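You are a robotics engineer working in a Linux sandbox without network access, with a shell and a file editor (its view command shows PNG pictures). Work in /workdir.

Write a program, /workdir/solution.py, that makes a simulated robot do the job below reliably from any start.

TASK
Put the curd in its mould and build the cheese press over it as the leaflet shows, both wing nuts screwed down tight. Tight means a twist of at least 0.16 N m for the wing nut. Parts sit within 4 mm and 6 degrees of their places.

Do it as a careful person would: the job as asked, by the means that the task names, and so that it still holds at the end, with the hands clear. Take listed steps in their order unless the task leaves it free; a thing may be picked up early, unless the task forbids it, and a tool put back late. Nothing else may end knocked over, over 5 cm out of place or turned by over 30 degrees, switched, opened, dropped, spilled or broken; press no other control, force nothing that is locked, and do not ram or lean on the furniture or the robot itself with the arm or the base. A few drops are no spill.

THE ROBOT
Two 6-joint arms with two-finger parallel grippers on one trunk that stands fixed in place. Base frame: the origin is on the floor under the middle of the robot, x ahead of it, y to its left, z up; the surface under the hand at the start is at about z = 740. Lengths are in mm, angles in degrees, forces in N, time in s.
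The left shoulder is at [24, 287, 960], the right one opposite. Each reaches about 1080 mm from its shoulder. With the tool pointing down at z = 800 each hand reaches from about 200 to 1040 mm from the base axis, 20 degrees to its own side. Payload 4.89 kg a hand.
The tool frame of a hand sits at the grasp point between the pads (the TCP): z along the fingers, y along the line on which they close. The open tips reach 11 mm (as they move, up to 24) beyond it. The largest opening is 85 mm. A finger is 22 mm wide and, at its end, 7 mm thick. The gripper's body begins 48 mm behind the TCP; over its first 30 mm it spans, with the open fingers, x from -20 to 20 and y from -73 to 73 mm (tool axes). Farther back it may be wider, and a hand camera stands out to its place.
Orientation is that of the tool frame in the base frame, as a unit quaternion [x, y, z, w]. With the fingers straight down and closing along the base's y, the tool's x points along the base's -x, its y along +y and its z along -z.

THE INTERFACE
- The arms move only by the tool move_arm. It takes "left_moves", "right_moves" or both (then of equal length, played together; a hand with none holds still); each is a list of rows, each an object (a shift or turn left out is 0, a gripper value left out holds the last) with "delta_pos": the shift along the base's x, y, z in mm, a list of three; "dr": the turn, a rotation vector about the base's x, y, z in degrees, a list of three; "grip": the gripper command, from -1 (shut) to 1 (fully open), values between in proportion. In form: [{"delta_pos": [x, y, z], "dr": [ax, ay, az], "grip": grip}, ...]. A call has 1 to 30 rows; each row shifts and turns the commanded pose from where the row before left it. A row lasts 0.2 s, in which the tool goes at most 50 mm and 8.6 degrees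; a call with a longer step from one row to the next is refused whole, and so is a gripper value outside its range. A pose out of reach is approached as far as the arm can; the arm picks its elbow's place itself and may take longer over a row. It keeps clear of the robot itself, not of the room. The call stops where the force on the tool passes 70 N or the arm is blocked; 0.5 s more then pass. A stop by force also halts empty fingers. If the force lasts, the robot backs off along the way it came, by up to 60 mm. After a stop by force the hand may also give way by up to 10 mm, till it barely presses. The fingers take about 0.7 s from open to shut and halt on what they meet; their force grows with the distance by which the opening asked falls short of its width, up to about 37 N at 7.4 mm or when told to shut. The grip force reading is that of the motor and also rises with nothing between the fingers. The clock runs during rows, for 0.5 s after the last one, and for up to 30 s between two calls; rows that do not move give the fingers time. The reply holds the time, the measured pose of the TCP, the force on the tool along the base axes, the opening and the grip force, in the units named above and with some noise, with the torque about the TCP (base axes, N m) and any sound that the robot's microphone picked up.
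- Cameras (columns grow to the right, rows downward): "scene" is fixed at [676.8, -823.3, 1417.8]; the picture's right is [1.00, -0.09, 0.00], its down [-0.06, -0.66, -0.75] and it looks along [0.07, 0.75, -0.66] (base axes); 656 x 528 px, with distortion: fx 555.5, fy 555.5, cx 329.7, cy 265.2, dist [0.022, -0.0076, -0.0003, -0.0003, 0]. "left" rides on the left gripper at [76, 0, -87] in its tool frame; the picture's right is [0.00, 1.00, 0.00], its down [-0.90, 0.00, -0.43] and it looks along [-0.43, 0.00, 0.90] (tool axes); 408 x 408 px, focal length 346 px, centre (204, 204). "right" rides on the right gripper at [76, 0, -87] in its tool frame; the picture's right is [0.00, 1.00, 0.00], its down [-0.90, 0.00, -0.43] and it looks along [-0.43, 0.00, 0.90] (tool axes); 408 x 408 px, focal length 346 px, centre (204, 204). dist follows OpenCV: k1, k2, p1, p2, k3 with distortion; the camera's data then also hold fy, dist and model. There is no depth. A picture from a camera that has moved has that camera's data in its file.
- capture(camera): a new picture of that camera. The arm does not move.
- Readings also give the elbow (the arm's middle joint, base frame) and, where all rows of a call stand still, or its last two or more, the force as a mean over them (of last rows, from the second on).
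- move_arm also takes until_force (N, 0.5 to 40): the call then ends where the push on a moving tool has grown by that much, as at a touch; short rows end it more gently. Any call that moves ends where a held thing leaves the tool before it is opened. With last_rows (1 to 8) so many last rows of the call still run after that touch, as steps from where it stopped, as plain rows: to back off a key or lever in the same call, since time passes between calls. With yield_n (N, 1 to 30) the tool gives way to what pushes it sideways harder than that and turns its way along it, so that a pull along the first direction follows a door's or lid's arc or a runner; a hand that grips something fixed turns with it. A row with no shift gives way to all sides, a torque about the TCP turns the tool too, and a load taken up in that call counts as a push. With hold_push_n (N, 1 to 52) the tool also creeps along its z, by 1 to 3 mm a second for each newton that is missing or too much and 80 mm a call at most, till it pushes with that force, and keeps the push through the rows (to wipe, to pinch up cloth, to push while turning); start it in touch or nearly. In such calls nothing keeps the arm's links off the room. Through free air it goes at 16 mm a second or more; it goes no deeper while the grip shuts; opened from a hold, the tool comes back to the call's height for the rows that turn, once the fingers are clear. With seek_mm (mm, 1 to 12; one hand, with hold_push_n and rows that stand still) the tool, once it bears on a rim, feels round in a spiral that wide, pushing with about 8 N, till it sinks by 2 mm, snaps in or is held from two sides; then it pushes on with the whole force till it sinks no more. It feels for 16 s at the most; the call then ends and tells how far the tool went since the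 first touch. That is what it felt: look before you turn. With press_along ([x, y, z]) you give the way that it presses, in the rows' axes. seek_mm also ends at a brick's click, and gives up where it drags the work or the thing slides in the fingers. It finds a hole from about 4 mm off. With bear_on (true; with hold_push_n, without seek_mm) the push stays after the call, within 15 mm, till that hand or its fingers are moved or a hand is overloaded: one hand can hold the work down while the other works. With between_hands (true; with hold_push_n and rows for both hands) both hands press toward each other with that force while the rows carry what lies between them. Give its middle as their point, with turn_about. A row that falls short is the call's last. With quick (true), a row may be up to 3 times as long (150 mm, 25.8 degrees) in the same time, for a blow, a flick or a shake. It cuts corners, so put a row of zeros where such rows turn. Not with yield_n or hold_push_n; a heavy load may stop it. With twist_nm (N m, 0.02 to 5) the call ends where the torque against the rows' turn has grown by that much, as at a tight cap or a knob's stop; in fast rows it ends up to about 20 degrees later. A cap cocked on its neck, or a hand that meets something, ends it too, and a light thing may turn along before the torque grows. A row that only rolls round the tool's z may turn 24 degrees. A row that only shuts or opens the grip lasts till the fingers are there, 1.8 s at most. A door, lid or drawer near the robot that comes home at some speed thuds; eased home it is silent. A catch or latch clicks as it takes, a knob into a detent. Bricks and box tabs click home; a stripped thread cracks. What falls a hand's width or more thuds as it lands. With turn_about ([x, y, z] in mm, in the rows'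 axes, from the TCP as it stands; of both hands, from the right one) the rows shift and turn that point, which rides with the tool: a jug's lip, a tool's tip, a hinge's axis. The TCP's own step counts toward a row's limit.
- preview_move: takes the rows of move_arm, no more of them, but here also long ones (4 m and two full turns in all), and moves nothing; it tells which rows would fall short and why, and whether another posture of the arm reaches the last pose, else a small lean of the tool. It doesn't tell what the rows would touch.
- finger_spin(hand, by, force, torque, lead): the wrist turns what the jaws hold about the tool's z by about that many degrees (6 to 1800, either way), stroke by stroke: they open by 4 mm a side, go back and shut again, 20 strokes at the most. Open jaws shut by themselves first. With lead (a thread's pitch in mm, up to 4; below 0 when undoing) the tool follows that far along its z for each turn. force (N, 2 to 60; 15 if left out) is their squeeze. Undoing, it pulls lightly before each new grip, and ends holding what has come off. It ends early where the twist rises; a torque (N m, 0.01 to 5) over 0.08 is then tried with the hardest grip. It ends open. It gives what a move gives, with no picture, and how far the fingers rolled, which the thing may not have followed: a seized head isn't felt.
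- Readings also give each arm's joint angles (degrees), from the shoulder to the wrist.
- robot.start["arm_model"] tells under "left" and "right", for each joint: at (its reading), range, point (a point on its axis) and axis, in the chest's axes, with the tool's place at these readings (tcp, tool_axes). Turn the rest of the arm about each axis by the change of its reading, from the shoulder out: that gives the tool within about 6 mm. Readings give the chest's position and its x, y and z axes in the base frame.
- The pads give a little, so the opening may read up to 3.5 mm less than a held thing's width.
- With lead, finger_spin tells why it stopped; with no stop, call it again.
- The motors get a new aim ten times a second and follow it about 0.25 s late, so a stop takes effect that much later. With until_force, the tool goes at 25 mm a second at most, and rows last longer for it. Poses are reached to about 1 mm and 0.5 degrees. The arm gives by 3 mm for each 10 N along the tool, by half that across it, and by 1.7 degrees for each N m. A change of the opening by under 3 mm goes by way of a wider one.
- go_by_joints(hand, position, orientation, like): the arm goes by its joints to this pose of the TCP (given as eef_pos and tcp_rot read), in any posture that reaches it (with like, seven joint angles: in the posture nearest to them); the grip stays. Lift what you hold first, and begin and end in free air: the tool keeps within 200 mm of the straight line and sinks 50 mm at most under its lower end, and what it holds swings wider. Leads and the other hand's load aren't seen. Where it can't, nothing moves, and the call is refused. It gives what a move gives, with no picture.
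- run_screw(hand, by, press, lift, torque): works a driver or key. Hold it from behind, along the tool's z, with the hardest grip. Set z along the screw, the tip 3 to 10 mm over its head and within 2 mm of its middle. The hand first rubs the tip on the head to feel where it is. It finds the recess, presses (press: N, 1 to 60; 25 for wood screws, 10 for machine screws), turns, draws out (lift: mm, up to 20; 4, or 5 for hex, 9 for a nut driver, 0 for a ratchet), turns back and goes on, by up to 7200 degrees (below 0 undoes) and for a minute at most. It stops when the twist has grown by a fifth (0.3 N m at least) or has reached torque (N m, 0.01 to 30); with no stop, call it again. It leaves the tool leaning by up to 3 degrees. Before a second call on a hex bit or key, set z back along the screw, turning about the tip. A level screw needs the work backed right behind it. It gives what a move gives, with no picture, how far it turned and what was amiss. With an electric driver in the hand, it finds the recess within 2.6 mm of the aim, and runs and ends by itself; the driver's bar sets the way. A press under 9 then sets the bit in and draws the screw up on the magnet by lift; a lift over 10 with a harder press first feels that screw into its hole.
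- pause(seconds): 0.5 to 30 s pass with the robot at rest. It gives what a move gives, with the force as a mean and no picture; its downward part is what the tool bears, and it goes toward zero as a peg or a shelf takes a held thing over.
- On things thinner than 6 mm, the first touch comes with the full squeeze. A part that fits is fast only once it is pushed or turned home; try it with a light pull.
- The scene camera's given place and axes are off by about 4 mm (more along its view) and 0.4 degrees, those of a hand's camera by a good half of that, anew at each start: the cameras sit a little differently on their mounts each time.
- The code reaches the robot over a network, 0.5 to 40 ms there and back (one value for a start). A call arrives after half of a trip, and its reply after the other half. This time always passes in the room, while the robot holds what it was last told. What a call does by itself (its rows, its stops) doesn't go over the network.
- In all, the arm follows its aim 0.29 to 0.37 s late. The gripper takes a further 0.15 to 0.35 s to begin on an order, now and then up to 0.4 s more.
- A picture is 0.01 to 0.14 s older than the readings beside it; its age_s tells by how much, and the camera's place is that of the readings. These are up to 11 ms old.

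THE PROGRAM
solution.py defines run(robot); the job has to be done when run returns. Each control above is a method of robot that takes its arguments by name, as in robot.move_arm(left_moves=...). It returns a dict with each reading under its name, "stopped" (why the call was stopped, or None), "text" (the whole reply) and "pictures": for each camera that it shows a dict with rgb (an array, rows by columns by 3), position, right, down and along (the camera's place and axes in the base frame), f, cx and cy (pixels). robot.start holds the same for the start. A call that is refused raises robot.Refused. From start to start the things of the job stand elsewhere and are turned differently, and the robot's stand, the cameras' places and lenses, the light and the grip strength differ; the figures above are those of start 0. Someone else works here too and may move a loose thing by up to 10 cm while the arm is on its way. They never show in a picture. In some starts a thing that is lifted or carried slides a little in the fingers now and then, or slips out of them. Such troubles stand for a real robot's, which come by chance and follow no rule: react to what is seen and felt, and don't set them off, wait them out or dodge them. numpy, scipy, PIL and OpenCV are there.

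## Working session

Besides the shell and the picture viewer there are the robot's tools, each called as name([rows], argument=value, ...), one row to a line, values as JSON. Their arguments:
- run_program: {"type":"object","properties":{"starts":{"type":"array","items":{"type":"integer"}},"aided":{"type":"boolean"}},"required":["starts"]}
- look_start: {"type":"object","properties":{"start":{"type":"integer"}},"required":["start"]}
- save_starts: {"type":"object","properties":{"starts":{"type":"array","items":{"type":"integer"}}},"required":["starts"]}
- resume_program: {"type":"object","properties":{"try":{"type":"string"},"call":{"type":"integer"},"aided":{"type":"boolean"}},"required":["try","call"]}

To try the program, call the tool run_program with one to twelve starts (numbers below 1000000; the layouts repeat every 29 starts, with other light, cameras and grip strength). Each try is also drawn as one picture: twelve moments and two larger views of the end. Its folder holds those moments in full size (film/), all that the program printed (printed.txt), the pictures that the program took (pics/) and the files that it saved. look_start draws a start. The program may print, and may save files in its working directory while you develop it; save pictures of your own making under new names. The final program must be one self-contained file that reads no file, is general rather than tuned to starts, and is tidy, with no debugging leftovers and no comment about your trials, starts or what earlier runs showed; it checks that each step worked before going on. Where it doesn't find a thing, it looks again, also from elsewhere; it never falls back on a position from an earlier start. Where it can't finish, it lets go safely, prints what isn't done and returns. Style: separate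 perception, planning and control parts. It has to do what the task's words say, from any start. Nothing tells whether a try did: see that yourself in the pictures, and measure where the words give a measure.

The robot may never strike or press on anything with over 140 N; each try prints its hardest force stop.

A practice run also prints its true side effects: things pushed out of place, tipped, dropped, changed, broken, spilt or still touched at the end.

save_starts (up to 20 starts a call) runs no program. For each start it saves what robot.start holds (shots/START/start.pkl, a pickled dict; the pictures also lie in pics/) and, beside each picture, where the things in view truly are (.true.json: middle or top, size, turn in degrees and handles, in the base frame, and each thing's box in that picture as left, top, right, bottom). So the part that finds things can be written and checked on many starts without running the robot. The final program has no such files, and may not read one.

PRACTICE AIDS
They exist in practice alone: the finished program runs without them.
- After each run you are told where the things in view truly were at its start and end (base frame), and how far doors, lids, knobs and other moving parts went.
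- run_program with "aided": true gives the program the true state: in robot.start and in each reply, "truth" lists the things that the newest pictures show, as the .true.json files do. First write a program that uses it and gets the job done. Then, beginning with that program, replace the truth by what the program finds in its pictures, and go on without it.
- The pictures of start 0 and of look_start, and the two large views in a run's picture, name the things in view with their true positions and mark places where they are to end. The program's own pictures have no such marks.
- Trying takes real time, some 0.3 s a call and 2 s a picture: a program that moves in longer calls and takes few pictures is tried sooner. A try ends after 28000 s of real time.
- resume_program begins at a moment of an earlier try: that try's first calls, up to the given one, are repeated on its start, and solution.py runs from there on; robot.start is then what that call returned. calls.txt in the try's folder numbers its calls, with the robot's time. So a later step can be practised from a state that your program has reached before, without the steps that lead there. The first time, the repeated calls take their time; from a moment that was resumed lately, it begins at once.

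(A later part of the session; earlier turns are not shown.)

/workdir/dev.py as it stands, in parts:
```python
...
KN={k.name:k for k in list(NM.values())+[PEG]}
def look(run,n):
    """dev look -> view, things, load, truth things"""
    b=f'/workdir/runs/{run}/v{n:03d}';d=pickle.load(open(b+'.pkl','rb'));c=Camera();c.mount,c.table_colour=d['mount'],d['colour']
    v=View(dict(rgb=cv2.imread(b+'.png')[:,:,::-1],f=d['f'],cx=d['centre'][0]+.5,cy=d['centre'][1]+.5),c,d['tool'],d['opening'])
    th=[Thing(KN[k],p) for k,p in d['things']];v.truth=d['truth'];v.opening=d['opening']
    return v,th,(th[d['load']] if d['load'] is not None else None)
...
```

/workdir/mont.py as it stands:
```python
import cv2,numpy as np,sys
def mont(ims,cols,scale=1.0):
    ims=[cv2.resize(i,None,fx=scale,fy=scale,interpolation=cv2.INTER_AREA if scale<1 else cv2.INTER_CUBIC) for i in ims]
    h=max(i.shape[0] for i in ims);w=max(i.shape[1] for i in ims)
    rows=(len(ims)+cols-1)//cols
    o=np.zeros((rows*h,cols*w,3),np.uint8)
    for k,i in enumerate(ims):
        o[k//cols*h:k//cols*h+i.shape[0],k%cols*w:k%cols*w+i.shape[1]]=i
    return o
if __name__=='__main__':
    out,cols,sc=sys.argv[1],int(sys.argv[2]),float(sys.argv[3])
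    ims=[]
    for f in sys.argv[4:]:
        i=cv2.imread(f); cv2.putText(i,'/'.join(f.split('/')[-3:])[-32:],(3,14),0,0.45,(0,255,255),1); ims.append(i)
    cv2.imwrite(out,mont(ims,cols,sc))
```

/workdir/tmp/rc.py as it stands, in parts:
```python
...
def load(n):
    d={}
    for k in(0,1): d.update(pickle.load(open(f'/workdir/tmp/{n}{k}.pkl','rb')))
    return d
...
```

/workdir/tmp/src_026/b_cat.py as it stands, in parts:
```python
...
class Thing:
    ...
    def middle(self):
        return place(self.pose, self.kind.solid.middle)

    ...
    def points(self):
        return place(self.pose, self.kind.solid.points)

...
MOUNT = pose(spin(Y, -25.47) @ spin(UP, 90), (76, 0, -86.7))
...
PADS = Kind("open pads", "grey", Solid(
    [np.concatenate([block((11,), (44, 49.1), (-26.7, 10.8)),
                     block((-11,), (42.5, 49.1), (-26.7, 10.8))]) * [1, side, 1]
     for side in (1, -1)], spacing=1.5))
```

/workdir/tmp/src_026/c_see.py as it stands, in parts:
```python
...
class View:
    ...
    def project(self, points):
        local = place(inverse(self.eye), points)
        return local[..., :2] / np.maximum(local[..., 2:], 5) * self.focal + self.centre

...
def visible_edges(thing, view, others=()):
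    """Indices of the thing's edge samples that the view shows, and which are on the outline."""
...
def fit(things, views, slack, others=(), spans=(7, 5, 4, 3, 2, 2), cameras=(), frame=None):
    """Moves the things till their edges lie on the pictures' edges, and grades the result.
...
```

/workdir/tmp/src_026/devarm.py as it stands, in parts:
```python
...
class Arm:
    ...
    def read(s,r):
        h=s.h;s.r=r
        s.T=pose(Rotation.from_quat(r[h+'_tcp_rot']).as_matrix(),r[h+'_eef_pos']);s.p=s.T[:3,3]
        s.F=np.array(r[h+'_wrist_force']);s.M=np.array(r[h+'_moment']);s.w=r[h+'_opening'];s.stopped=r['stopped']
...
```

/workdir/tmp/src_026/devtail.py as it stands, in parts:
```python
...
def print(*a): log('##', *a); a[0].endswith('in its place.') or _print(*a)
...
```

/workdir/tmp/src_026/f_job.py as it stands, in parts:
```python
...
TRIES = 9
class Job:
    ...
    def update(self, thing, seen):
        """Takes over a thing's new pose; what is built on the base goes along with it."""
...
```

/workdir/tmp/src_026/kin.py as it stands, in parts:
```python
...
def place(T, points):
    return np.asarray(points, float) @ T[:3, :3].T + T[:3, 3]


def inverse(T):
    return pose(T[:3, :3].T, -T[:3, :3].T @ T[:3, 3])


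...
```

run_program(starts=[208,214,216,218,219,220,221,222,223,224,225,226], aided=true)

```text
start 208: the program ran to its end; ended at 2434 s after 1231 calls; force stops 1, the hardest at 80 N; side effects: press tray was dropped, not set down; press bar0 was dropped, not set down; press bar1 was dropped, not set down; picture: runs/026_start208/film.png
truly, at the start (base frame, mm): press base middle [691.0, -71.0, 850.0], turned -12.0 degrees; whey pan middle [571.0, 279.0, 751.0], turned 55.0 degrees; cheese mould middle [752.0, 400.0, 777.0], turned -90.0 degrees; wrapped curd middle [797.0, 120.0, 767.0], turned -30.0 degrees; follower disc middle [613.0, 132.0, 756.0], turned -10.0 degrees; blue pusher middle [898.0, 452.0, 758.0], turned -39.0 degrees; press bar middle [770.0, -275.0, 748.0], turned -84.0 degrees; press spring middle [840.0, 37.0, 754.0], turned 77.0 degrees; thick washer middle [649.0, -270.0, 760.0], turned -90.0 degrees; press bar middle [858.0, -384.0, 748.0], turned -84.0 degrees; press spring middle [758.0, -402.0, 754.0], turned -151.0 degrees; thick washer middle [701.0, -270.0, 760.0], turned -90.0 degrees; wing nut middle [603.0, -235.0, 751.0], turned -101.0 degrees; wing nut middle [939.0, -109.0, 751.0], turned -135.0 degrees; peg board middle [675.0, -270.0, 752.0], turned -90.0 degrees; curd saucer middle [794.0, 209.0, 748.0], turned -116.0 degrees
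truly, at the end (base frame, mm): press base middle [691.0, -70.0, 850.0], turned -11.0 degrees; whey pan middle [691.0, -69.0, 785.0], turned 23.0 degrees; cheese mould middle [691.0, -66.0, 815.0], turned -143.0 degrees; follower disc middle [691.0, -66.0, 852.0], turned -9.0 degrees; blue pusher middle [691.0, -65.0, 866.0], turned -97.0 degrees; press bar middle [691.0, -69.0, 892.0], turned 169.0 degrees; press spring middle [614.0, -54.0, 914.0], turned -84.0 degrees; thick washer middle [768.0, -85.0, 946.0], turned -133.0 degrees; press bar middle [692.0, -69.0, 936.0], turned 169.0 degrees; press spring middle [767.0, -85.0, 914.0], turned -128.0 degrees; thick washer middle [615.0, -54.0, 946.0], turned 75.0 degrees; wing nut middle [768.0, -86.0, 964.0], turned 66.0 degrees; wing nut middle [835.0, -41.0, 747.0], turned 23.0 degrees; peg board middle [674.0, -272.0, 752.0], turned -89.0 degrees
The pan has slipped from the fingers.
The pan did not sit right in the fingers.
The bar has slipped from the fingers.
The bar has slipped from the fingers.
The bar is no longer where it was.
The spring has slipped from the fingers.
The spring has slipped from the fingers.
The spring has slipped from the fingers.
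The bar did not sit right in the fingers.
The bar has slipped from the fingers.
The right arm was held up on its way.
The washer has slipped from the fingers.
The wing nut has slipped from the fingers.
The wing nut lies where no hand can take it.
The wing nut lies where no hand can take it.
The wing nut lies where no hand can take it.
The wing nut lies where no hand can take it.
The wing nut lies where no hand can take it.
The wing nut lies where no hand can take it.
The wing nut lies where no hand can take it.
The wing nut lies where no hand can take it.
The job has to stop: a step has failed too often.
Not done: fitting a wing nut, tightening a wing nut, tightening a wing nut.

start 214: the program ran to its end; ended at 797 s after 399 calls; force stops 0; side effects: none; picture: runs/026_start214/film.png
truly, at the start (base frame, mm): press base middle [728.0, -65.0, 850.0], turned -52.0 degrees; whey pan middle [525.0, 99.0, 751.0], turned -150.0 degrees; cheese mould middle [807.0, 289.0, 777.0], turned 33.0 degrees; wrapped curd middle [669.0, 229.0, 767.0], turned 8.0 degrees; follower disc middle [619.0, 350.0, 756.0], turned 127.0 degrees; blue pusher middle [514.0, 216.0, 758.0], turned -110.0 degrees; press bar middle [800.0, -346.0, 748.0], turned -101.0 degrees; press spring middle [604.0, -467.0, 754.0], turned 86.0 degrees; thick washer middle [657.0, -311.0, 760.0], turned -96.0 degrees; press bar middle [520.0, -339.0, 748.0], turned -83.0 degrees; press spring middle [568.0, -446.0, 754.0], turned 164.0 degrees; thick washer middle [708.0, -316.0, 760.0], turned -96.0 degrees; wing nut middle [489.0, -331.0, 754.0], turned -174.0 degrees; wing nut middle [546.0, -182.0, 751.0], turned -40.0 degrees; peg board middle [682.0, -314.0, 752.0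], turned -96.0 degrees; curd saucer middle [770.0, 160.0, 748.0], turned -90.0 degrees
truly, at the end (base frame, mm): press base middle [728.0, -65.0, 850.0], turned -52.0 degrees; whey pan middle [727.0, -64.0, 785.0], turned -153.0 degrees; cheese mould middle [723.0, -63.0, 815.0], turned 13.0 degrees; wrapped curd middle [669.0, 229.0, 767.0], turned 8.0 degrees; follower disc middle [619.0, 350.0, 756.0], turned 127.0 degrees; blue pusher middle [566.0, 472.0, 758.0], turned -31.0 degrees; press bar middle [800.0, -346.0, 748.0], turned -101.0 degrees; press spring middle [604.0, -467.0, 754.0], turned 86.0 degrees; thick washer middle [657.0, -311.0, 760.0], turned -96.0 degrees; press bar middle [520.0, -339.0, 748.0], turned -83.0 degrees; press spring middle [568.0, -446.0, 754.0], turned 164.0 degrees; thick washer middle [708.0, -316.0, 760.0], turned -96.0 degrees; wing nut middle [489.0, -331.0, 754.0], turned -174.0 degrees; wing nut middle [546.0, -182.0, 751.0], turned -40.0 degrees; peg board middle [682.0, -314.0, 752.0], turned -96.0 degrees
The pan has slipped from the fingers.
The mould has slipped from the fingers.
The job has to stop: a mould is nowhere to be seen.
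Not done: fitting a mould, fitting a curd, fitting a follower, fitting a pusher, fitting a bar, fitting a spring, fitting a spring, fitting a bar, fitting a washer, fitting a washer, fitting a wing nut, fitting a wing nut, tightening a wing nut, tightening a wing nut.

start 216: the program ran to its end; ended at 1375 s after 699 calls; force stops 0; side effects: none; picture: runs/026_start216/film.png
truly, at the start (base frame, mm): press base middle [814.0, 90.0, 850.0], turned 97.0 degrees; whey pan middle [665.0, 174.0, 751.0], turned -174.0 degrees; cheese mould middle [706.0, 298.0, 777.0], turned 102.0 degrees; wrapped curd middle [812.0, 257.0, 767.0], turned -110.0 degrees; follower disc middle [685.0, 403.0, 756.0], turned 34.0 degrees; blue pusher middle [720.0, 517.0, 758.0], turned 15.0 degrees; press bar middle [884.0, -177.0, 748.0], turned -86.0 degrees; press spring middle [1015.0, 97.0, 754.0], turned -71.0 degrees; thick washer middle [747.0, -206.0, 760.0], turned -97.0 degrees; press bar middle [958.0, -223.0, 748.0], turned 93.0 degrees; press spring middle [870.0, -116.0, 770.0], turned -160.0 degrees; thick washer middle [799.0, -213.0, 760.0], turned -97.0 degrees; wing nut middle [953.0, -73.0, 751.0], turned -163.0 degrees; wing nut middle [669.0, -285.0, 751.0], turned -14.0 degrees; peg board middle [773.0, -209.0, 752.0], turned -97.0 degrees
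truly, at the end (base frame, mm): press base middle [814.0, 101.0, 850.0], turned 97.0 degrees; whey pan middle [982.0, -144.0, 759.0], turned 119.0 degrees; cheese mould middle [706.0, 298.0, 777.0], turned 102.0 degrees; wrapped curd middle [812.0, 257.0, 767.0], turned -110.0 degrees; follower disc middle [685.0, 403.0, 756.0], turned 34.0 degrees; blue pusher middle [720.0, 517.0, 758.0], turned 15.0 degrees; press bar middle [884.0, -178.0, 748.0], turned -86.0 degrees; press spring middle [988.0, 182.0, 748.0], turned -91.0 degrees; thick washer middle [747.0, -206.0, 760.0], turned -97.0 degrees; press bar middle [960.0, -224.0, 748.0], turned 92.0 degrees; press spring middle [918.0, -238.0, 748.0], turned 26.0 degrees; thick washer middle [799.0, -213.0, 760.0], turned -97.0 degrees; wing nut middle [960.0, -76.0, 751.0], turned -126.0 degrees; wing nut middle [669.0, -285.0, 751.0], turned -14.0 degrees
The pan has slipped from the fingers.
The pan has slipped from the fingers.
The pan is not between the fingers.
The pan is not between the fingers.
The pan is not between the fingers.
The spring has slipped from the fingers.
The pan lies where no hand can take it.
The pan is not between the fingers.
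The pan is not between the fingers.
The job has to stop: a step has failed too often.
Not done: fitting a pan, fitting a mould, fitting a curd, fitting a follower, fitting a pusher, fitting a bar, fitting a spring, fitting a spring, fitting a bar, fitting a washer, fitting a washer, fitting a wing nut, fitting a wing nut, tightening a wing nut, tightening a wing nut.

start 218: the program ran to its end; ended at 1173 s after 626 calls; force stops 0; side effects: none; picture: runs/026_start218/film.png
truly, at the start (base frame, mm): press base middle [750.0, -77.0, 850.0], turned -110.0 degrees; whey pan middle [576.0, 88.0, 751.0], turned 13.0 degrees; cheese mould middle [665.0, 396.0, 777.0], turned 109.0 degrees; wrapped curd middle [945.0, -4.0, 767.0], turned -18.0 degrees; follower disc middle [685.0, 135.0, 756.0], turned -176.0 degrees; blue pusher middle [814.0, 341.0, 758.0], turned -104.0 degrees; press bar middle [810.0, -357.0, 748.0], turned 90.0 degrees; press spring middle [590.0, -133.0, 754.0], turned -107.0 degrees; thick washer middle [658.0, -373.0, 760.0], turned -86.0 degrees; press bar middle [922.0, -192.0, 748.0], turned 110.0 degrees; press spring middle [586.0, -261.0, 754.0], turned 119.0 degrees; thick washer middle [710.0, -369.0, 760.0], turned -86.0 degrees; wing nut middle [852.0, -434.0, 751.0], turned 10.0 degrees; wing nut middle [798.0, -360.0, 767.0], turned -13.0 degrees; peg board middle [684.0, -371.0, 752.0], turned -86.0 degrees; curd saucer middle [820.0, 160.0, 748.0], turned -90.0 degrees
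truly, at the end (base frame, mm): press base middle [750.0, -77.0, 850.0], turned -110.0 degrees; whey pan middle [750.0, -76.0, 785.0], turned -10.0 degrees; cheese mould middle [751.0, -78.0, 815.0], turned 46.0 degrees; follower disc middle [750.0, -77.0, 852.0], turned 178.0 degrees; blue pusher middle [750.0, -76.0, 866.0], turned -123.0 degrees; press bar middle [810.0, -357.0, 748.0], turned 90.0 degrees; press spring middle [724.0, -137.0, 914.0], turned -75.0 degrees; thick washer middle [658.0, -373.0, 760.0], turned -86.0 degrees; press bar middle [750.0, -76.0, 892.0], turned -110.0 degrees; press spring middle [617.0, 0.0, 754.0], turned 82.0 degrees; thick washer middle [710.0, -369.0, 760.0], turned -86.0 degrees; wing nut middle [852.0, -434.0, 751.0], turned 10.0 degrees; wing nut middle [798.0, -360.0, 767.0], turned -13.0 degrees; peg board middle [684.0, -371.0, 752.0], turned -86.0 degrees
The spring has slipped from the fingers.
The spring has slipped from the fingers.
The spring has slipped from the fingers.
The spring has slipped from the fingers.
The spring sits badly in the fingers.
The spring sits badly in the fingers.
The spring sits badly in the fingers.
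The spring has slipped from the fingers.
The spring sits badly in the fingers.
The job has to stop: a step has failed too often.
Not done: fitting a spring, fitting a spring, fitting a bar, fitting a washer, fitting a washer, fitting a wing nut, fitting a wing nut, tightening a wing nut, tightening a wing nut.

start 219: the program ran to its end; ended at 2016 s after 1073 calls; force stops 0; side effects: none; picture: runs/026_start219/film.png
truly, at the start (base frame, mm): press base middle [861.0, 47.0, 850.0], turned 170.0 degrees; whey pan middle [653.0, 35.0, 751.0], turned 43.0 degrees; cheese mould middle [665.0, 402.0, 777.0], turned -135.0 degrees; wrapped curd middle [799.0, 369.0, 767.0], turned 142.0 degrees; follower disc middle [731.0, 194.0, 756.0], turned -13.0 degrees; blue pusher middle [896.0, 471.0, 758.0], turned 97.0 degrees; press bar middle [654.0, -414.0, 748.0], turned 105.0 degrees; press spring middle [790.0, -402.0, 754.0], turned -52.0 degrees; thick washer middle [743.0, -214.0, 760.0], turned -93.0 degrees; press bar middle [940.0, -296.0, 748.0], turned 112.0 degrees; press spring middle [697.0, -16.0, 754.0], turned -33.0 degrees; thick washer middle [795.0, -217.0, 760.0], turned -93.0 degrees; wing nut middle [956.0, -167.0, 751.0], turned -9.0 degrees; wing nut middle [632.0, -303.0, 748.0], turned -166.0 degrees; peg board middle [769.0, -215.0, 752.0], turned -93.0 degrees; curd saucer middle [870.0, 210.0, 748.0], turned -90.0 degrees
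truly, at the end (base frame, mm): press base middle [767.0, 78.0, 850.0], turned 175.0 degrees; whey pan middle [766.0, 79.0, 785.0], turned 41.0 degrees; cheese mould middle [767.0, 78.0, 815.0], turned -176.0 degrees; blue pusher middle [768.0, 79.0, 866.0], turned 50.0 degrees; press bar middle [768.0, 78.0, 936.0], turned 176.0 degrees; press spring middle [690.0, 85.0, 914.0], turned -14.0 degrees; thick washer middle [845.0, 72.0, 946.0], turned -95.0 degrees; press bar middle [768.0, 79.0, 892.0], turned 175.0 degrees; press spring middle [845.0, 72.0, 914.0], turned -37.0 degrees; thick washer middle [690.0, 86.0, 946.0], turned -115.0 degrees; wing nut middle [661.0, -93.0, 747.0], turned -59.0 degrees
The pan is off its place.
The pan is no longer where it was.
The pan has slipped from the fingers.
The curd has slipped from the fingers.
The wing nut did not sit right in the fingers.
The wing nut has slipped from the fingers.
The wing nut did not sit right in the fingers.
The wing nut did not sit right in the fingers.
The wing nut did not sit right in the fingers.
The wing nut did not sit right in the fingers.
The wing nut did not sit right in the fingers.
The wing nut did not sit right in the fingers.
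The wing nut did not sit right in the fingers.
The job has to stop: a step has failed too often.
Not done: fitting a wing nut, tightening a wing nut, tightening a wing nut.

start 220: the program ran to its end; ended at 2174 s after 1084 calls; force stops 0; side effects: none; picture: runs/026_start220/film.png
truly, at the start (base frame, mm): press base middle [833.0, 129.0, 850.0], turned -118.0 degrees; whey pan middle [616.0, 408.0, 751.0], turned 157.0 degrees; cheese mould middle [658.0, 568.0, 777.0], turned 35.0 degrees; wrapped curd middle [651.0, 235.0, 767.0], turned 27.0 degrees; follower disc middle [851.0, 559.0, 756.0], turned 112.0 degrees; blue pusher middle [759.0, 399.0, 758.0], turned 59.0 degrees; press bar middle [867.0, -279.0, 748.0], turned 34.0 degrees; press spring middle [813.0, -116.0, 754.0], turned -170.0 degrees; thick washer middle [738.0, -166.0, 760.0], turned -66.0 degrees; press bar middle [907.0, -113.0, 748.0], turned 75.0 degrees; press spring middle [675.0, 55.0, 754.0], turned 71.0 degrees; thick washer middle [785.0, -144.0, 760.0], turned -66.0 degrees; wing nut middle [933.0, -147.0, 752.0], turned -17.0 degrees; wing nut middle [826.0, -253.0, 752.0], turned 107.0 degrees; peg board middle [762.0, -155.0, 752.0], turned -66.0 degrees; curd saucer middle [870.0, 360.0, 748.0], turned -90.0 degrees
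truly, at the end (base frame, mm): press base middle [833.0, 129.0, 850.0], turned -118.0 degrees; whey pan middle [833.0, 130.0, 785.0], turned 149.0 degrees; cheese mould middle [833.0, 129.0, 815.0], turned 8.0 degrees; follower disc middle [833.0, 128.0, 852.0], turned 91.0 degrees; blue pusher middle [833.0, 129.0, 866.0], turned 57.0 degrees; press bar middle [714.0, 217.0, 748.0], turned 35.0 degrees; press spring middle [869.0, 197.0, 914.0], turned -165.0 degrees; thick washer middle [738.0, -166.0, 760.0], turned -64.0 degrees; press bar middle [832.0, 129.0, 892.0], turned -118.0 degrees; press spring middle [796.0, 60.0, 914.0], turned 78.0 degrees; thick washer middle [661.0, 6.0, 742.0], turned -112.0 degrees; wing nut middle [656.0, 301.0, 751.0], turned 86.0 degrees; wing nut middle [635.0, -150.0, 751.0], turned 175.0 degrees
The bar has slipped from the fingers.
The wing nut has slipped from the fingers.
The bar is no longer where it was.
The bar lies where no hand can take it.
The bar lies where no hand can take it.
The bar has slipped from the fingers.
The bar has slipped from the fingers.
The job has to stop: a step has failed too often.
Not done: fitting a bar, fitting a washer, fitting a washer, fitting a wing nut, fitting a wing nut, tightening a wing nut, tightening a wing nut.

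start 221: the program ran to its end; ended at 2093 s after 1068 calls; force stops 0; side effects: none; picture: runs/026_start221/film.png
truly, at the start (base frame, mm): press base middle [810.0, 14.0, 850.0], turned -99.0 degrees; whey pan middle [717.0, 260.0, 751.0], turned -164.0 degrees; cheese mould middle [893.0, 388.0, 777.0], turned 160.0 degrees; wrapped curd middle [655.0, -90.0, 767.0], turned 174.0 degrees; follower disc middle [960.0, 84.0, 756.0], turned -73.0 degrees; blue pusher middle [706.0, 467.0, 758.0], turned 105.0 degrees; press bar middle [833.0, -256.0, 748.0], turned -88.0 degrees; press spring middle [770.0, -353.0, 754.0], turned -20.0 degrees; thick washer middle [691.0, -273.0, 760.0], turned -97.0 degrees; press bar middle [1030.0, -264.0, 748.0], turned -152.0 degrees; press spring middle [997.0, 8.0, 754.0], turned 38.0 degrees; thick washer middle [742.0, -279.0, 760.0], turned -97.0 degrees; wing nut middle [615.0, -318.0, 751.0], turned -103.0 degrees; peg board middle [717.0, -276.0, 752.0], turned -97.0 degrees; curd saucer middle [870.0, 210.0, 748.0], turned -90.0 degrees
truly, at the end (base frame, mm): press base middle [810.0, 14.0, 850.0], turned -99.0 degrees; whey pan middle [809.0, 14.0, 785.0], turned -134.0 degrees; cheese mould middle [809.0, 13.0, 815.0], turned 110.0 degrees; follower disc middle [809.0, 14.0, 852.0], turned -51.0 degrees; blue pusher middle [810.0, 14.0, 866.0], turned 46.0 degrees; press bar middle [809.0, 15.0, 892.0], turned 81.0 degrees; press spring middle [798.0, -62.0, 914.0], turned 1.0 degrees; press bar middle [1030.0, -264.0, 748.0], turned -152.0 degrees; press spring middle [893.0, 14.0, 748.0], turned 106.0 degrees; wing nut middle [615.0, -318.0, 751.0], turned -103.0 degrees
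The follower has slipped from the fingers.
The follower has slipped from the fingers.
The follower has slipped from the fingers.
The follower has slipped from the fingers.
The bar has slipped from the fingers.
The spring is not between the fingers.
The spring has slipped from the fingers.
The spring has slipped from the fingers.
The spring has slipped from the fingers.
The spring lies where no hand can take it.
The spring lies where no hand can take it.
The spring lies where no hand can take it.
The spring lies where no hand can take it.
The spring lies where no hand can take it.
The job has to stop: a step has failed too often.
Not done: fitting a spring, fitting a bar, fitting a washer, fitting a washer, fitting a wing nut, fitting a wing nut, tightening a wing nut, tightening a wing nut.

start 222: the program ran to its end; ended at 1711 s after 946 calls; force stops 0; side effects: none; picture: runs/026_start222/film.png
truly, at the start (base frame, mm): press base middle [647.0, 31.0, 850.0], turned 13.0 degrees; whey pan middle [795.0, 473.0, 751.0], turned 93.0 degrees; cheese mould middle [619.0, 266.0, 777.0], turned 4.0 degrees; wrapped curd middle [762.0, 191.0, 767.0], turned -147.0 degrees; follower disc middle [674.0, 511.0, 756.0], turned 16.0 degrees; blue pusher middle [537.0, 329.0, 758.0], turned -3.0 degrees; press bar middle [518.0, -201.0, 748.0], turned -102.0 degrees; press spring middle [794.0, -92.0, 754.0], turned 145.0 degrees; thick washer middle [612.0, -179.0, 760.0], turned -89.0 degrees; press bar middle [821.0, -214.0, 748.0], turned 166.0 degrees; press spring middle [712.0, -108.0, 748.0], turned 93.0 degrees; thick washer middle [664.0, -178.0, 760.0], turned -89.0 degrees; wing nut middle [723.0, -160.0, 748.0], turned -175.0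 degrees; wing nut middle [563.0, -217.0, 747.0], turned 20.0 degrees; curd saucer middle [770.0, 310.0, 748.0], turned -90.0 degrees; peg board middle [638.0, -179.0, 752.0], turned -89.0 degrees
truly, at the end (base frame, mm): press base middle [647.0, 31.0, 850.0], turned 13.0 degrees; whey pan middle [647.0, 32.0, 785.0], turned 44.0 degrees; cheese mould middle [648.0, 31.0, 815.0], turned -16.0 degrees; follower disc middle [646.0, 31.0, 852.0], turned -34.0 degrees; blue pusher middle [647.0, 31.0, 866.0], turned -47.0 degrees; press bar middle [646.0, 30.0, 936.0], turned -167.0 degrees; press spring middle [571.0, 13.0, 914.0], turned 157.0 degrees; thick washer middle [571.0, 13.0, 946.0], turned -73.0 degrees; press bar middle [647.0, 31.0, 892.0], turned -167.0 degrees; wing nut middle [571.0, 13.0, 964.0], turned 24.0 degrees; wing nut middle [565.0, -428.0, 751.0], turned 147.0 degrees; peg board middle [638.0, -179.0, 752.0], turned -88.0 degrees
The pan is no longer where it was.
The pan has slipped from the fingers.
The pusher has slipped from the fingers.
The pusher has slipped from the fingers.
The bar has slipped from the fingers.
The spring has slipped from the fingers.
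The wing nut is no longer where it was.
The wing nut has slipped from the fingers.
The bar has slipped from the fingers.
The wing nut did not sit right in the fingers.
The wing nut has slipped from the fingers.
The wing nut has slipped from the fingers.
The wing nut has slipped from the fingers.
The wing nut has slipped from the fingers.
The wing nut has slipped from the fingers.
The wing nut has slipped from the fingers.
The wing nut has slipped from the fingers.
The wing nut has slipped from the fingers.
The wing nut has slipped from the fingers.
The job has to stop: a step has failed too often.
While clearing the hands: The wing nut has slipped from the fingers.
While clearing the hands: The wing nut has slipped from the fingers.
Not done: fitting a wing nut, tightening a wing nut, tightening a wing nut.

start 223: the program ran to its end; ended at 1309 s after 772 calls; force stops 0; side effects: none; picture: runs/026_start223/film.png
truly, at the start (base frame, mm): press base middle [635.0, -76.0, 850.0], turned -2.0 degrees; whey pan middle [629.0, 167.0, 751.0], turned -89.0 degrees; cheese mould middle [714.0, 283.0, 777.0], turned -23.0 degrees; wrapped curd middle [511.0, 102.0, 767.0], turned 114.0 degrees; blue pusher middle [530.0, 258.0, 758.0], turned 78.0 degrees; press bar middle [753.0, -351.0, 748.0], turned -86.0 degrees; press spring middle [699.0, -295.0, 754.0], turned 53.0 degrees; thick washer middle [594.0, -304.0, 760.0], turned -90.0 degrees; press bar middle [869.0, -235.0, 748.0], turned -86.0 degrees; press spring middle [922.0, -281.0, 748.0], turned -85.0 degrees; thick washer middle [646.0, -305.0, 760.0], turned -90.0 degrees; wing nut middle [547.0, -461.0, 751.0], turned -12.0 degrees; wing nut middle [528.0, -315.0, 751.0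], turned -31.0 degrees; curd saucer middle [770.0, 160.0, 748.0], turned -90.0 degrees; peg board middle [620.0, -305.0, 752.0], turned -90.0 degrees
truly, at the end (base frame, mm): press base middle [634.0, -77.0, 850.0], turned -2.0 degrees; whey pan middle [635.0, -77.0, 785.0], turned -105.0 degrees; cheese mould middle [634.0, -77.0, 815.0], turned -48.0 degrees; follower disc middle [634.0, -77.0, 852.0], turned 139.0 degrees; blue pusher middle [634.0, -77.0, 866.0], turned 45.0 degrees; press bar middle [635.0, -77.0, 936.0], turned -2.0 degrees; thick washer middle [557.0, -74.0, 946.0], turned 5.0 degrees; press bar middle [635.0, -77.0, 892.0], turned 178.0 degrees; thick washer middle [712.0, -79.0, 946.0], turned -123.0 degrees; wing nut middle [556.0, -74.0, 964.0], turned -107.0 degrees; wing nut middle [657.0, -134.0, 782.0], turned -155.0 degrees; peg board middle [620.0, -305.0, 752.0], turned -90.0 degrees
The washer has slipped from the fingers.
The washer has slipped from the fingers.
The wing nut has slipped from the fingers.
The wing nut lies where no hand can take it.
The wing nut lies where no hand can take it.
The wing nut lies where no hand can take it.
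The wing nut lies where no hand can take it.
The wing nut lies where no hand can take it.
The wing nut lies where no hand can take it.
The wing nut lies where no hand can take it.
The wing nut lies where no hand can take it.
The job has to stop: a step has failed too often.
Not done: fitting a wing nut, tightening a wing nut, tightening a wing nut.

start 224: the program ran to its end; ended at 2426 s after 1313 calls; force stops 0; side effects: none; picture: runs/026_start224/film.png
truly, at the start (base frame, mm): press base middle [660.0, 137.0, 850.0], turned -20.0 degrees; whey pan middle [647.0, 325.0, 751.0], turned 116.0 degrees; cheese mould middle [824.0, 484.0, 777.0], turned 149.0 degrees; wrapped curd middle [876.0, 173.0, 767.0], turned 107.0 degrees; follower disc middle [789.0, 608.0, 756.0], turned 71.0 degrees; blue pusher middle [636.0, 540.0, 758.0], turned 36.0 degrees; press bar middle [789.0, -107.0, 748.0], turned -90.0 degrees; press spring middle [612.0, -1.0, 754.0], turned 72.0 degrees; thick washer middle [635.0, -146.0, 760.0], turned -92.0 degrees; press bar middle [904.0, 4.0, 748.0], turned -92.0 degrees; press spring middle [708.0, -222.0, 764.0], turned 73.0 degrees; thick washer middle [687.0, -148.0, 760.0], turned -92.0 degrees; wing nut middle [564.0, -196.0, 751.0], turned -120.0 degrees; wing nut middle [644.0, -36.0, 754.0], turned 94.0 degrees; peg board middle [661.0, -147.0, 752.0], turned -92.0 degrees; curd saucer middle [820.0, 360.0, 748.0], turned -90.0 degrees
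truly, at the end (base frame, mm): press base middle [658.0, 134.0, 850.0], turned -18.0 degrees; whey pan middle [657.0, 134.0, 785.0], turned 61.0 degrees; cheese mould middle [657.0, 134.0, 815.0], turned -1.0 degrees; follower disc middle [657.0, 134.0, 852.0], turned 80.0 degrees; blue pusher middle [658.0, 135.0, 866.0], turned 26.0 degrees; press bar middle [658.0, 134.0, 892.0], turned 161.0 degrees; press spring middle [731.0, 109.0, 914.0], turned 99.0 degrees; thick washer middle [732.0, 109.0, 946.0], turned -102.0 degrees; press bar middle [657.0, 133.0, 936.0], turned -18.0 degrees; press spring middle [584.0, 158.0, 914.0], turned 151.0 degrees; thick washer middle [584.0, 159.0, 946.0], turned -79.0 degrees; wing nut middle [732.0, 109.0, 961.0], turned -176.0 degrees; wing nut middle [584.0, 158.0, 961.0], turned 9.0 degrees
The pan has slipped from the fingers.
The mould has slipped from the fingers.
The mould has slipped from the fingers.
The mould has slipped from the fingers.
The right arm was held up on its way.
The right arm was held up on its way.
The curd is no longer where it was.
The follower has slipped from the fingers.
The bar has slipped from the fingers.
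The wing nut has slipped from the fingers.
A wing nut holds against 0.25 N m.
A wing nut holds against 0.26 N m.
A wing nut holds against 0.27 N m.
The press is built and tight.

start 225: the program ran to its end; ended at 1838 s after 981 calls; force stops 0; side effects: none; picture: runs/026_start225/film.png
truly, at the start (base frame, mm): press base middle [723.0, -17.0, 850.0], turned -2.0 degrees; whey pan middle [626.0, 270.0, 751.0], turned 55.0 degrees; cheese mould middle [633.0, 114.0, 777.0], turned -134.0 degrees; wrapped curd middle [802.0, 464.0, 767.0], turned -95.0 degrees; follower disc middle [785.0, 141.0, 756.0], turned 35.0 degrees; blue pusher middle [634.0, 401.0, 758.0], turned 131.0 degrees; press bar middle [779.0, -208.0, 748.0], turned -100.0 degrees; press spring middle [559.0, -261.0, 754.0], turned 29.0 degrees; thick washer middle [649.0, -220.0, 760.0], turned -90.0 degrees; press bar middle [925.0, -271.0, 748.0], turned 129.0 degrees; press spring middle [577.0, 14.0, 754.0], turned 154.0 degrees; thick washer middle [701.0, -220.0, 760.0], turned -90.0 degrees; wing nut middle [675.0, -346.0, 748.0], turned 8.0 degrees; wing nut middle [594.0, -151.0, 751.0], turned -44.0 degrees; curd saucer middle [820.0, 260.0, 748.0], turned -90.0 degrees; peg board middle [675.0, -220.0, 752.0], turned -90.0 degrees
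truly, at the end (base frame, mm): press base middle [725.0, -17.0, 850.0], turned -2.0 degrees; whey pan middle [725.0, -17.0, 785.0], turned 21.0 degrees; cheese mould middle [724.0, -18.0, 815.0], turned -148.0 degrees; follower disc middle [724.0, -17.0, 852.0], turned 15.0 degrees; blue pusher middle [725.0, -17.0, 866.0], turned 104.0 degrees; press bar middle [724.0, -17.0, 892.0], turned 177.0 degrees; thick washer middle [646.0, -14.0, 946.0], turned -32.0 degrees; press bar middle [724.0, -17.0, 936.0], turned 177.0 degrees; thick washer middle [802.0, -21.0, 946.0], turned -66.0 degrees; wing nut middle [803.0, -21.0, 961.0], turned -12.0 degrees; wing nut middle [647.0, -14.0, 961.0], turned 151.0 degrees
The curd has slipped from the fingers.
The curd is no longer where it was.
The pusher has slipped from the fingers.
The spring has slipped from the fingers.
The washer has slipped from the fingers.
The washer has slipped from the fingers.
The washer has slipped from the fingers.
The wing nut did not sit right in the fingers.
A wing nut holds against 0.42 N m.
A wing nut holds against 0.36 N m.
A wing nut holds against 0.46 N m.
The press is built and tight.

start 226: the program ran to its end; ended at 1682 s after 900 calls; force stops 0; side effects: none; picture: runs/026_start226/film.png
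truly, at the start (base frame, mm): press base middle [747.0, 25.0, 850.0], turned -17.0 degrees; whey pan middle [646.0, 210.0, 751.0], turned -74.0 degrees; cheese mould middle [591.0, 369.0, 777.0], turned -154.0 degrees; wrapped curd middle [894.0, 270.0, 767.0], turned 9.0 degrees; follower disc middle [958.0, 376.0, 756.0], turned 148.0 degrees; blue pusher middle [717.0, 321.0, 758.0], turned -105.0 degrees; press bar middle [558.0, -235.0, 748.0], turned -82.0 degrees; press spring middle [862.0, -210.0, 754.0], turned 61.0 degrees; thick washer middle [651.0, -314.0, 760.0], turned -99.0 degrees; press bar middle [921.0, -223.0, 748.0], turned 89.0 degrees; press spring middle [580.0, -103.0, 754.0], turned -110.0 degrees; thick washer middle [702.0, -322.0, 760.0], turned -99.0 degrees; wing nut middle [769.0, -175.0, 751.0], turned 152.0 degrees; wing nut middle [787.0, -375.0, 751.0], turned -60.0 degrees; curd saucer middle [820.0, 210.0, 748.0], turned -90.0 degrees; peg board middle [677.0, -318.0, 752.0], turned -99.0 degrees
truly, at the end (base frame, mm): press base middle [736.0, 27.0, 850.0], turned -18.0 degrees; whey pan middle [736.0, 26.0, 785.0], turned -131.0 degrees; cheese mould middle [737.0, 29.0, 815.0], turned 159.0 degrees; follower disc middle [736.0, 28.0, 852.0], turned 94.0 degrees; blue pusher middle [736.0, 28.0, 866.0], turned -4.0 degrees; press bar middle [737.0, 28.0, 892.0], turned -18.0 degrees; thick washer middle [811.0, 4.0, 946.0], turned -62.0 degrees; press bar middle [736.0, 28.0, 936.0], turned -18.0 degrees; thick washer middle [662.0, 52.0, 946.0], turned -58.0 degrees; wing nut middle [811.0, 4.0, 961.0], turned -8.0 degrees; wing nut middle [662.0, 51.0, 961.0], turned -179.0 degrees; peg board middle [677.0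, -318.0, 752.0], turned -99.0 degrees
The curd is no longer where it was.
The curd has slipped from the fingers.
The mould was 3.0 mm off the middle.
The pusher has slipped from the fingers.
A wing nut holds against 0.27 N m.
A wing nut holds against 0.29 N m.
A wing nut holds against 0.30 N m.
The press is built and tight.
```

```bash
cd /workdir
grep -c "## DROP" runs/026_*/log.txt | cut -d: -f2 | paste -sd' '; python3 tmp/rc.py new all | grep -v "FALSE\|spring" | head -30; ev() { grep -n "## \|recognise\|relocate\|> pinch\|> lay_out\|> set_down\|> put_on\|> slide" runs/026_start$1/log.txt | awk -v a=$2 '{split($0,x,":"); if (x[2]+0>=a) print}' | sed 's/^[0-9]*: *//; s/  */ /g' | cut -c1-150; }; ev 214 430 | head -30
```

```text
9 2 3 5 2 4 8 8 3 7 6 2
new real 446 bad 21 q<.58 2 needless tilt 20 false 106 q>.45 30 q>.58 13 time 2.2
all real 696 bad 64 q<.58 23 needless tilt 2 false 166 q>.45 34 q>.58 16 time 2.4
018 1 79 bar T0 z740 q0.69 e25.3 t0.0 | q0.69 e25.3 t0.0
018 19 31 pan T0 z774 q0.82 e2.7 t0.1 | q0.82 e2.7 t0.0
018 19 113 wing nut T0 z740 q0.81 e2.5 t0.0 | q0.81 e2.5 t0.0
018 19 130 wing nut T0 z740 q0.81 e2.6 t0.2 | q0.81 e2.6 t0.0
018 21 24 wing nut T0 z740 q0.84 e2.7 t0.2 | q0.85 e2.7 t0.0
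018 21 31 pan T0 z774 q0.79 e3.0 t0.4 | q0.78 e2.9 t0.0
018 21 86 wing nut T0 z740 q0.81 e2.6 t0.5 | q0.81 e2.6 t0.0
019 14 46 pan T0 z774 q0.79 e2.9 t0.8 | q0.77 e3.0 t0.0
020 28 47 mould T0 z778 q0.32 e10.1 t0.0 | q0.32 e10.1 t0.0
021 111 24 wing nut T0 z740 q0.83 e2.5 t0.5 | q0.84 e2.5 t0.0
021 92 107 wing nut T0 z740 q0.76 e2.3 t2.9 | q0.80 e2.6 t0.0
024 205 44 mould T0 z740 q0.78 e0.9 t179.9 | q0.69 e0.7 t0.0
024 206 31 pan T0 z774 q0.73 e3.8 t0.0 | q0.73 e3.8 t0.0
024 206 53 wing nut T0 z740 q0.72 e2.3 t1.6 | q0.78 e2.6 t0.0
024 206 104 wing nut T0 z740 q0.77 e2.8 t0.7 | q0.79 e2.9 t0.0
024 91 27 wing nut T0 z756 q0.83 e2.6 t1.4 | q0.84 e2.5 t0.0
024 91 74 wing nut T0 z740 q0.80 e2.7 t0.4 | q0.82 e2.8 t0.0
025 208 21 wing nut T0 z740 q0.77 e3.0 t0.0
025 208 102 mould T0 z778 q0.59 e4.0 t0.0
025 208 169 wing nut T0 z740 q0.81 e2.6 t0.0
025 208 192 wing nut T0 z740 q0.80 e2.6 t0.0
025 209 75 mould T0 z778 q0.49 e4.1 t0.0
025 210 57 mould T0 z778 q0.49 e4.2 t0.0
025 210 71 mould T0 z778 q0.52 e4.0 t0.0
025 211 31 pan T0 z774 q0.70 e3.0 t0.0
025 211 42 pan T0 z774 q0.72 e3.1 t0.0
025 211 70 mould T0 z778 q0.46 e8.9 t0.0
025 211 75 mould T0 z778 q0.53 e6.9 t0.0
445.0 c218 recognise 1.6s mould q0.43 [ 977.5 -214.1 777. ] z740.0 tilt0.0 yaw29.3 | err[ 254.5 -151.1 -38. ] foot778.0 tilt0 yaw13.0
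469.8 c229 recognise 1.8s mould q0.41 [939.6 -35.2 792.8] z816.9 tilt130.7 yaw-102.1 | err[216.6 27.8 -22.2] foot778.0 tilt0 yaw13.0
531.0 c265 recognise 2.2s mould q0.51 [1115.3 449.5 808.6] z845.5 tilt177.3 yaw-14.3 | err[392.3 512.5 -6.4] foot778.0 tilt0 yaw13.0
553.9 c275 recognise 2.0s mould q0.28 [1135. -559. 777.] z740.0 tilt0.0 yaw120.7 | err[ 412. -496. -38.] foot778.0 tilt0 yaw13.0
575.7 c285 recognise 2.2s mould q0.33 [952.1 667.4 785.6] z801.1 tilt114.7 yaw53.8 | err[229.1 730.4 -29.4] foot778.0 tilt0 yaw13.0
636.3 c319 recognise 2.2s mould q0.79 [723. -63.3 815.4] z778.4 tilt0.0 yaw81.9 | err[ 0. -0.3 0.4] foot778.0 tilt0 yaw13.0
656.0 c328 recognise 1.8s mould q0.38 [ 976.7 -146.7 779.7] z742.9 tilt6.7 yaw137.5 | err[253.7 -83.7 -35.3] foot778.0 tilt0 yaw13.0
684.4 c339 recognise 1.8s mould q0.34 [ 997.4 -315.1 774.7] z774.9 tilt90.2 yaw1.7 | err[ 274.4 -252.1 -40.3] foot778.0 tilt0 yaw13.0
751.8 c376 recognise 1.6s mould q0.22 [1093.4 43.4 777. ] z740.0 tilt0.0 yaw121.4 | err[370.4 106.4 -38. ] foot778.0 tilt0 yaw13.0
776.0 c387 recognise 1.6s mould q0.29 [1111.5 -546.7 790.3] z812.9 tilt127.7 yaw74.8 | err[ 388.5 -483.7 -24.7] foot778.0 tilt0 yaw13.0
788.8 c396 recognise 1.7s mould q0.26 [1132.7 -560.3 777. ] z740.0 tilt0.0 yaw139.1 | err[ 409.7 -497.3 -38. ] foot778.0 tilt0 yaw13.0
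788.8 c396 ## The job has to stop: a mould is nowhere to be seen.
796.8 c397 ## Not done: fitting a mould, fitting a curd, fitting a follower, fitting a pusher, fitting a bar, fitting a spring, fitting a spring, fitt
```

```bash
cd /workdir && cat > tmp/zb.py <<'E'
exec(open('dev.py').read())
from collections import defaultdict
D={}
for k in(0,1): D.update(pickle.load(open(f'tmp/all{k}.pkl','rb')))
G=defaultdict(list)
for (run,n),r in sorted(D.items()):
    if not r['real'] or r['u']['tilt']>1 or r['kind'] not in('spring','wing nut') or r['q']<.6: continue
    L=[look(run,k) for k in r['ns']];V=[x[0] for x in L];t=Thing(KN[r['kind']],r['pose'].copy());fit([t],V,np.array([5,5,8,.01,.01,10]),L[-1][1],spans=(4,3,2,2))
    d=pickle.load(open(f'runs/{run}/v{n:03d}.pkl','rb'));G[run,d['side']].append((t.middle[2]-r['u']['centre'][2],d['mount'],d['f']))
rows=[]
for (run,side),L in G.items():
    M=inverse(MOUNT)@L[0][1];rows.append((np.median([x[0] for x in L]),run,side,len(L),M[:3,3],Rotation.from_matrix(M[:3,:3]).as_rotvec(degrees=True),L[0][2]))
rows.sort(key=lambda r:r[0]);pickle.dump(rows,open('tmp/zb.pkl','wb'))
print(np.histogram([r[0] for r in rows],bins=np.arange(-4,2.1,.5)))
for r in rows[:14]+rows[-6:]: print(f'{r[0]:.1f}',r[1][:3],r[1][9:],r[2][0],r[3],r[4].round(1),r[5].round(2),round(r[6]))
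E
export OMP_NUM_THREADS=1 OPENBLAS_NUM_THREADS=1; python3 tmp/zb.py
```

```text
(array([ 0,  0,  9,  5,  2,  0,  1, 65, 31,  0,  0,  0]), array([-4. , -3.5, -3. , -2.5, -2. , -1.5, -1. , -0.5,  0. ,  0.5,  1. ,  1.5,  2. ]))
-2.9 018 21 r 2 [ 0.2 -3.4  5.7] [-0.27  0.15 -0.05] 346
-2.8 025 211 l 6 [-0.2 -1.7  5.2] [-0.15 -0.   -0.01] 346
-2.7 026 226 r 2 [ 0.1 -0.7  6.4] [ 0.06 -0.06 -0.07] 346
-2.6 024 91 r 4 [ 0.  -0.7  5.7] [-0.11 -0.04  0.04] 346
-2.6 018 21 l 1 [-2.9 -2.7  6.7] [-0.19  0.05 -0.08] 346
-2.6 025 208 r 9 [-2.4 -0.7  6.4] [-0.07  0.16 -0.06] 346
-2.6 026 208 r 2 [-2.4 -0.8  6.6] [-0.09  0.16 -0.03] 346
-2.6 024 206 l 3 [-0.6 -2.4  3.8] [-0.2   0.14 -0.03] 346
-2.5 021 111 r 6 [ 1.3 -0.7  7.6] [-0.09  0.12 -0.22] 346
-2.5 024 203 l 2 [-0.  -1.5  6.9] [-0.41 -0.17 -0.09] 346
-2.3 021 92 r 5 [-0.1 -0.9  6.5] [-0.19  0.05  0.07] 346
-2.3 018 19 l 5 [-0.5 -3.3  4.7] [-0.11  0.09 -0.15] 346
-2.1 026 216 l 1 [ 0.9 -1.8  6.4] [-0.13 -0.09  0.28] 346
-2.0 018 0 l 2 [-0.5 -1.9  3.7] [-0.13  0.11  0.09] 346
0.1 018 0 r 3 [-0.5  2.3 -0.9] [-0.16 -0.06  0.03] 346
0.1 025 217 l 1 [-2.9  1.4  2.7] [ 0.08 -0.13  0.04] 346
0.1 019 20 r 3 [-0.2  0.8  0.5] [ 0.1   0.05 -0.06] 346
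0.2 021 105 r 2 [-1.2  1.8  3.3] [-0.23  0.23 -0.17] 346
0.2 018 18 l 3 [-0.7  1.6  3.3] [ 0.13 -0.17  0.2 ] 346
0.3 021 92 l 2 [ 0.3  0.8 -4. ] [ 0.06 -0.1  -0.03] 346
```

```bash
cd /workdir && cat > tmp/pd.py <<'E'
exec(open('dev.py').read())
def padpic(run,side,mount=None):
    v,_,_=look(run,1 if side=='l' else 5);v.camera.mount=look(run,11 if side=='l' else 14)[0].camera.mount if mount is None else mount
    if mount is None:
        for n in range(15,80):
            d=pickle.load(open(f'runs/{run}/v{n:03d}.pkl','rb'))
            if d['side'][0]==side: v.camera.mount=d['mount'];break
    s=4;im=(255*(v.rgb[:,:,::-1]/255)**(1/2.0)).astype(np.uint8);im=cv2.resize(im,None,fx=s,fy=s,interpolation=cv2.INTER_CUBIC)
    p=Thing(PADS,v.tool);sh,_=visible_edges(p,v)
    for x,y in (v.project(place(p.pose,PADS.solid.points[sh]))+.5)*s-.5: cv2.circle(im,(round(x),round(y)),1,(0,255,255),-1)
    return np.hstack([im[240*s:,:95*s],im[240*s:,-95*s:]])
if __name__=='__main__':
    cv2.imwrite('tmp/a.png',mont([padpic(*a) for a in (('018_start21','r'),('025_start211','l'),('018_start0','r'),('021_start105','r'))],2,1))
E
python3 tmp/pd.py
```

```text
(no output)
```

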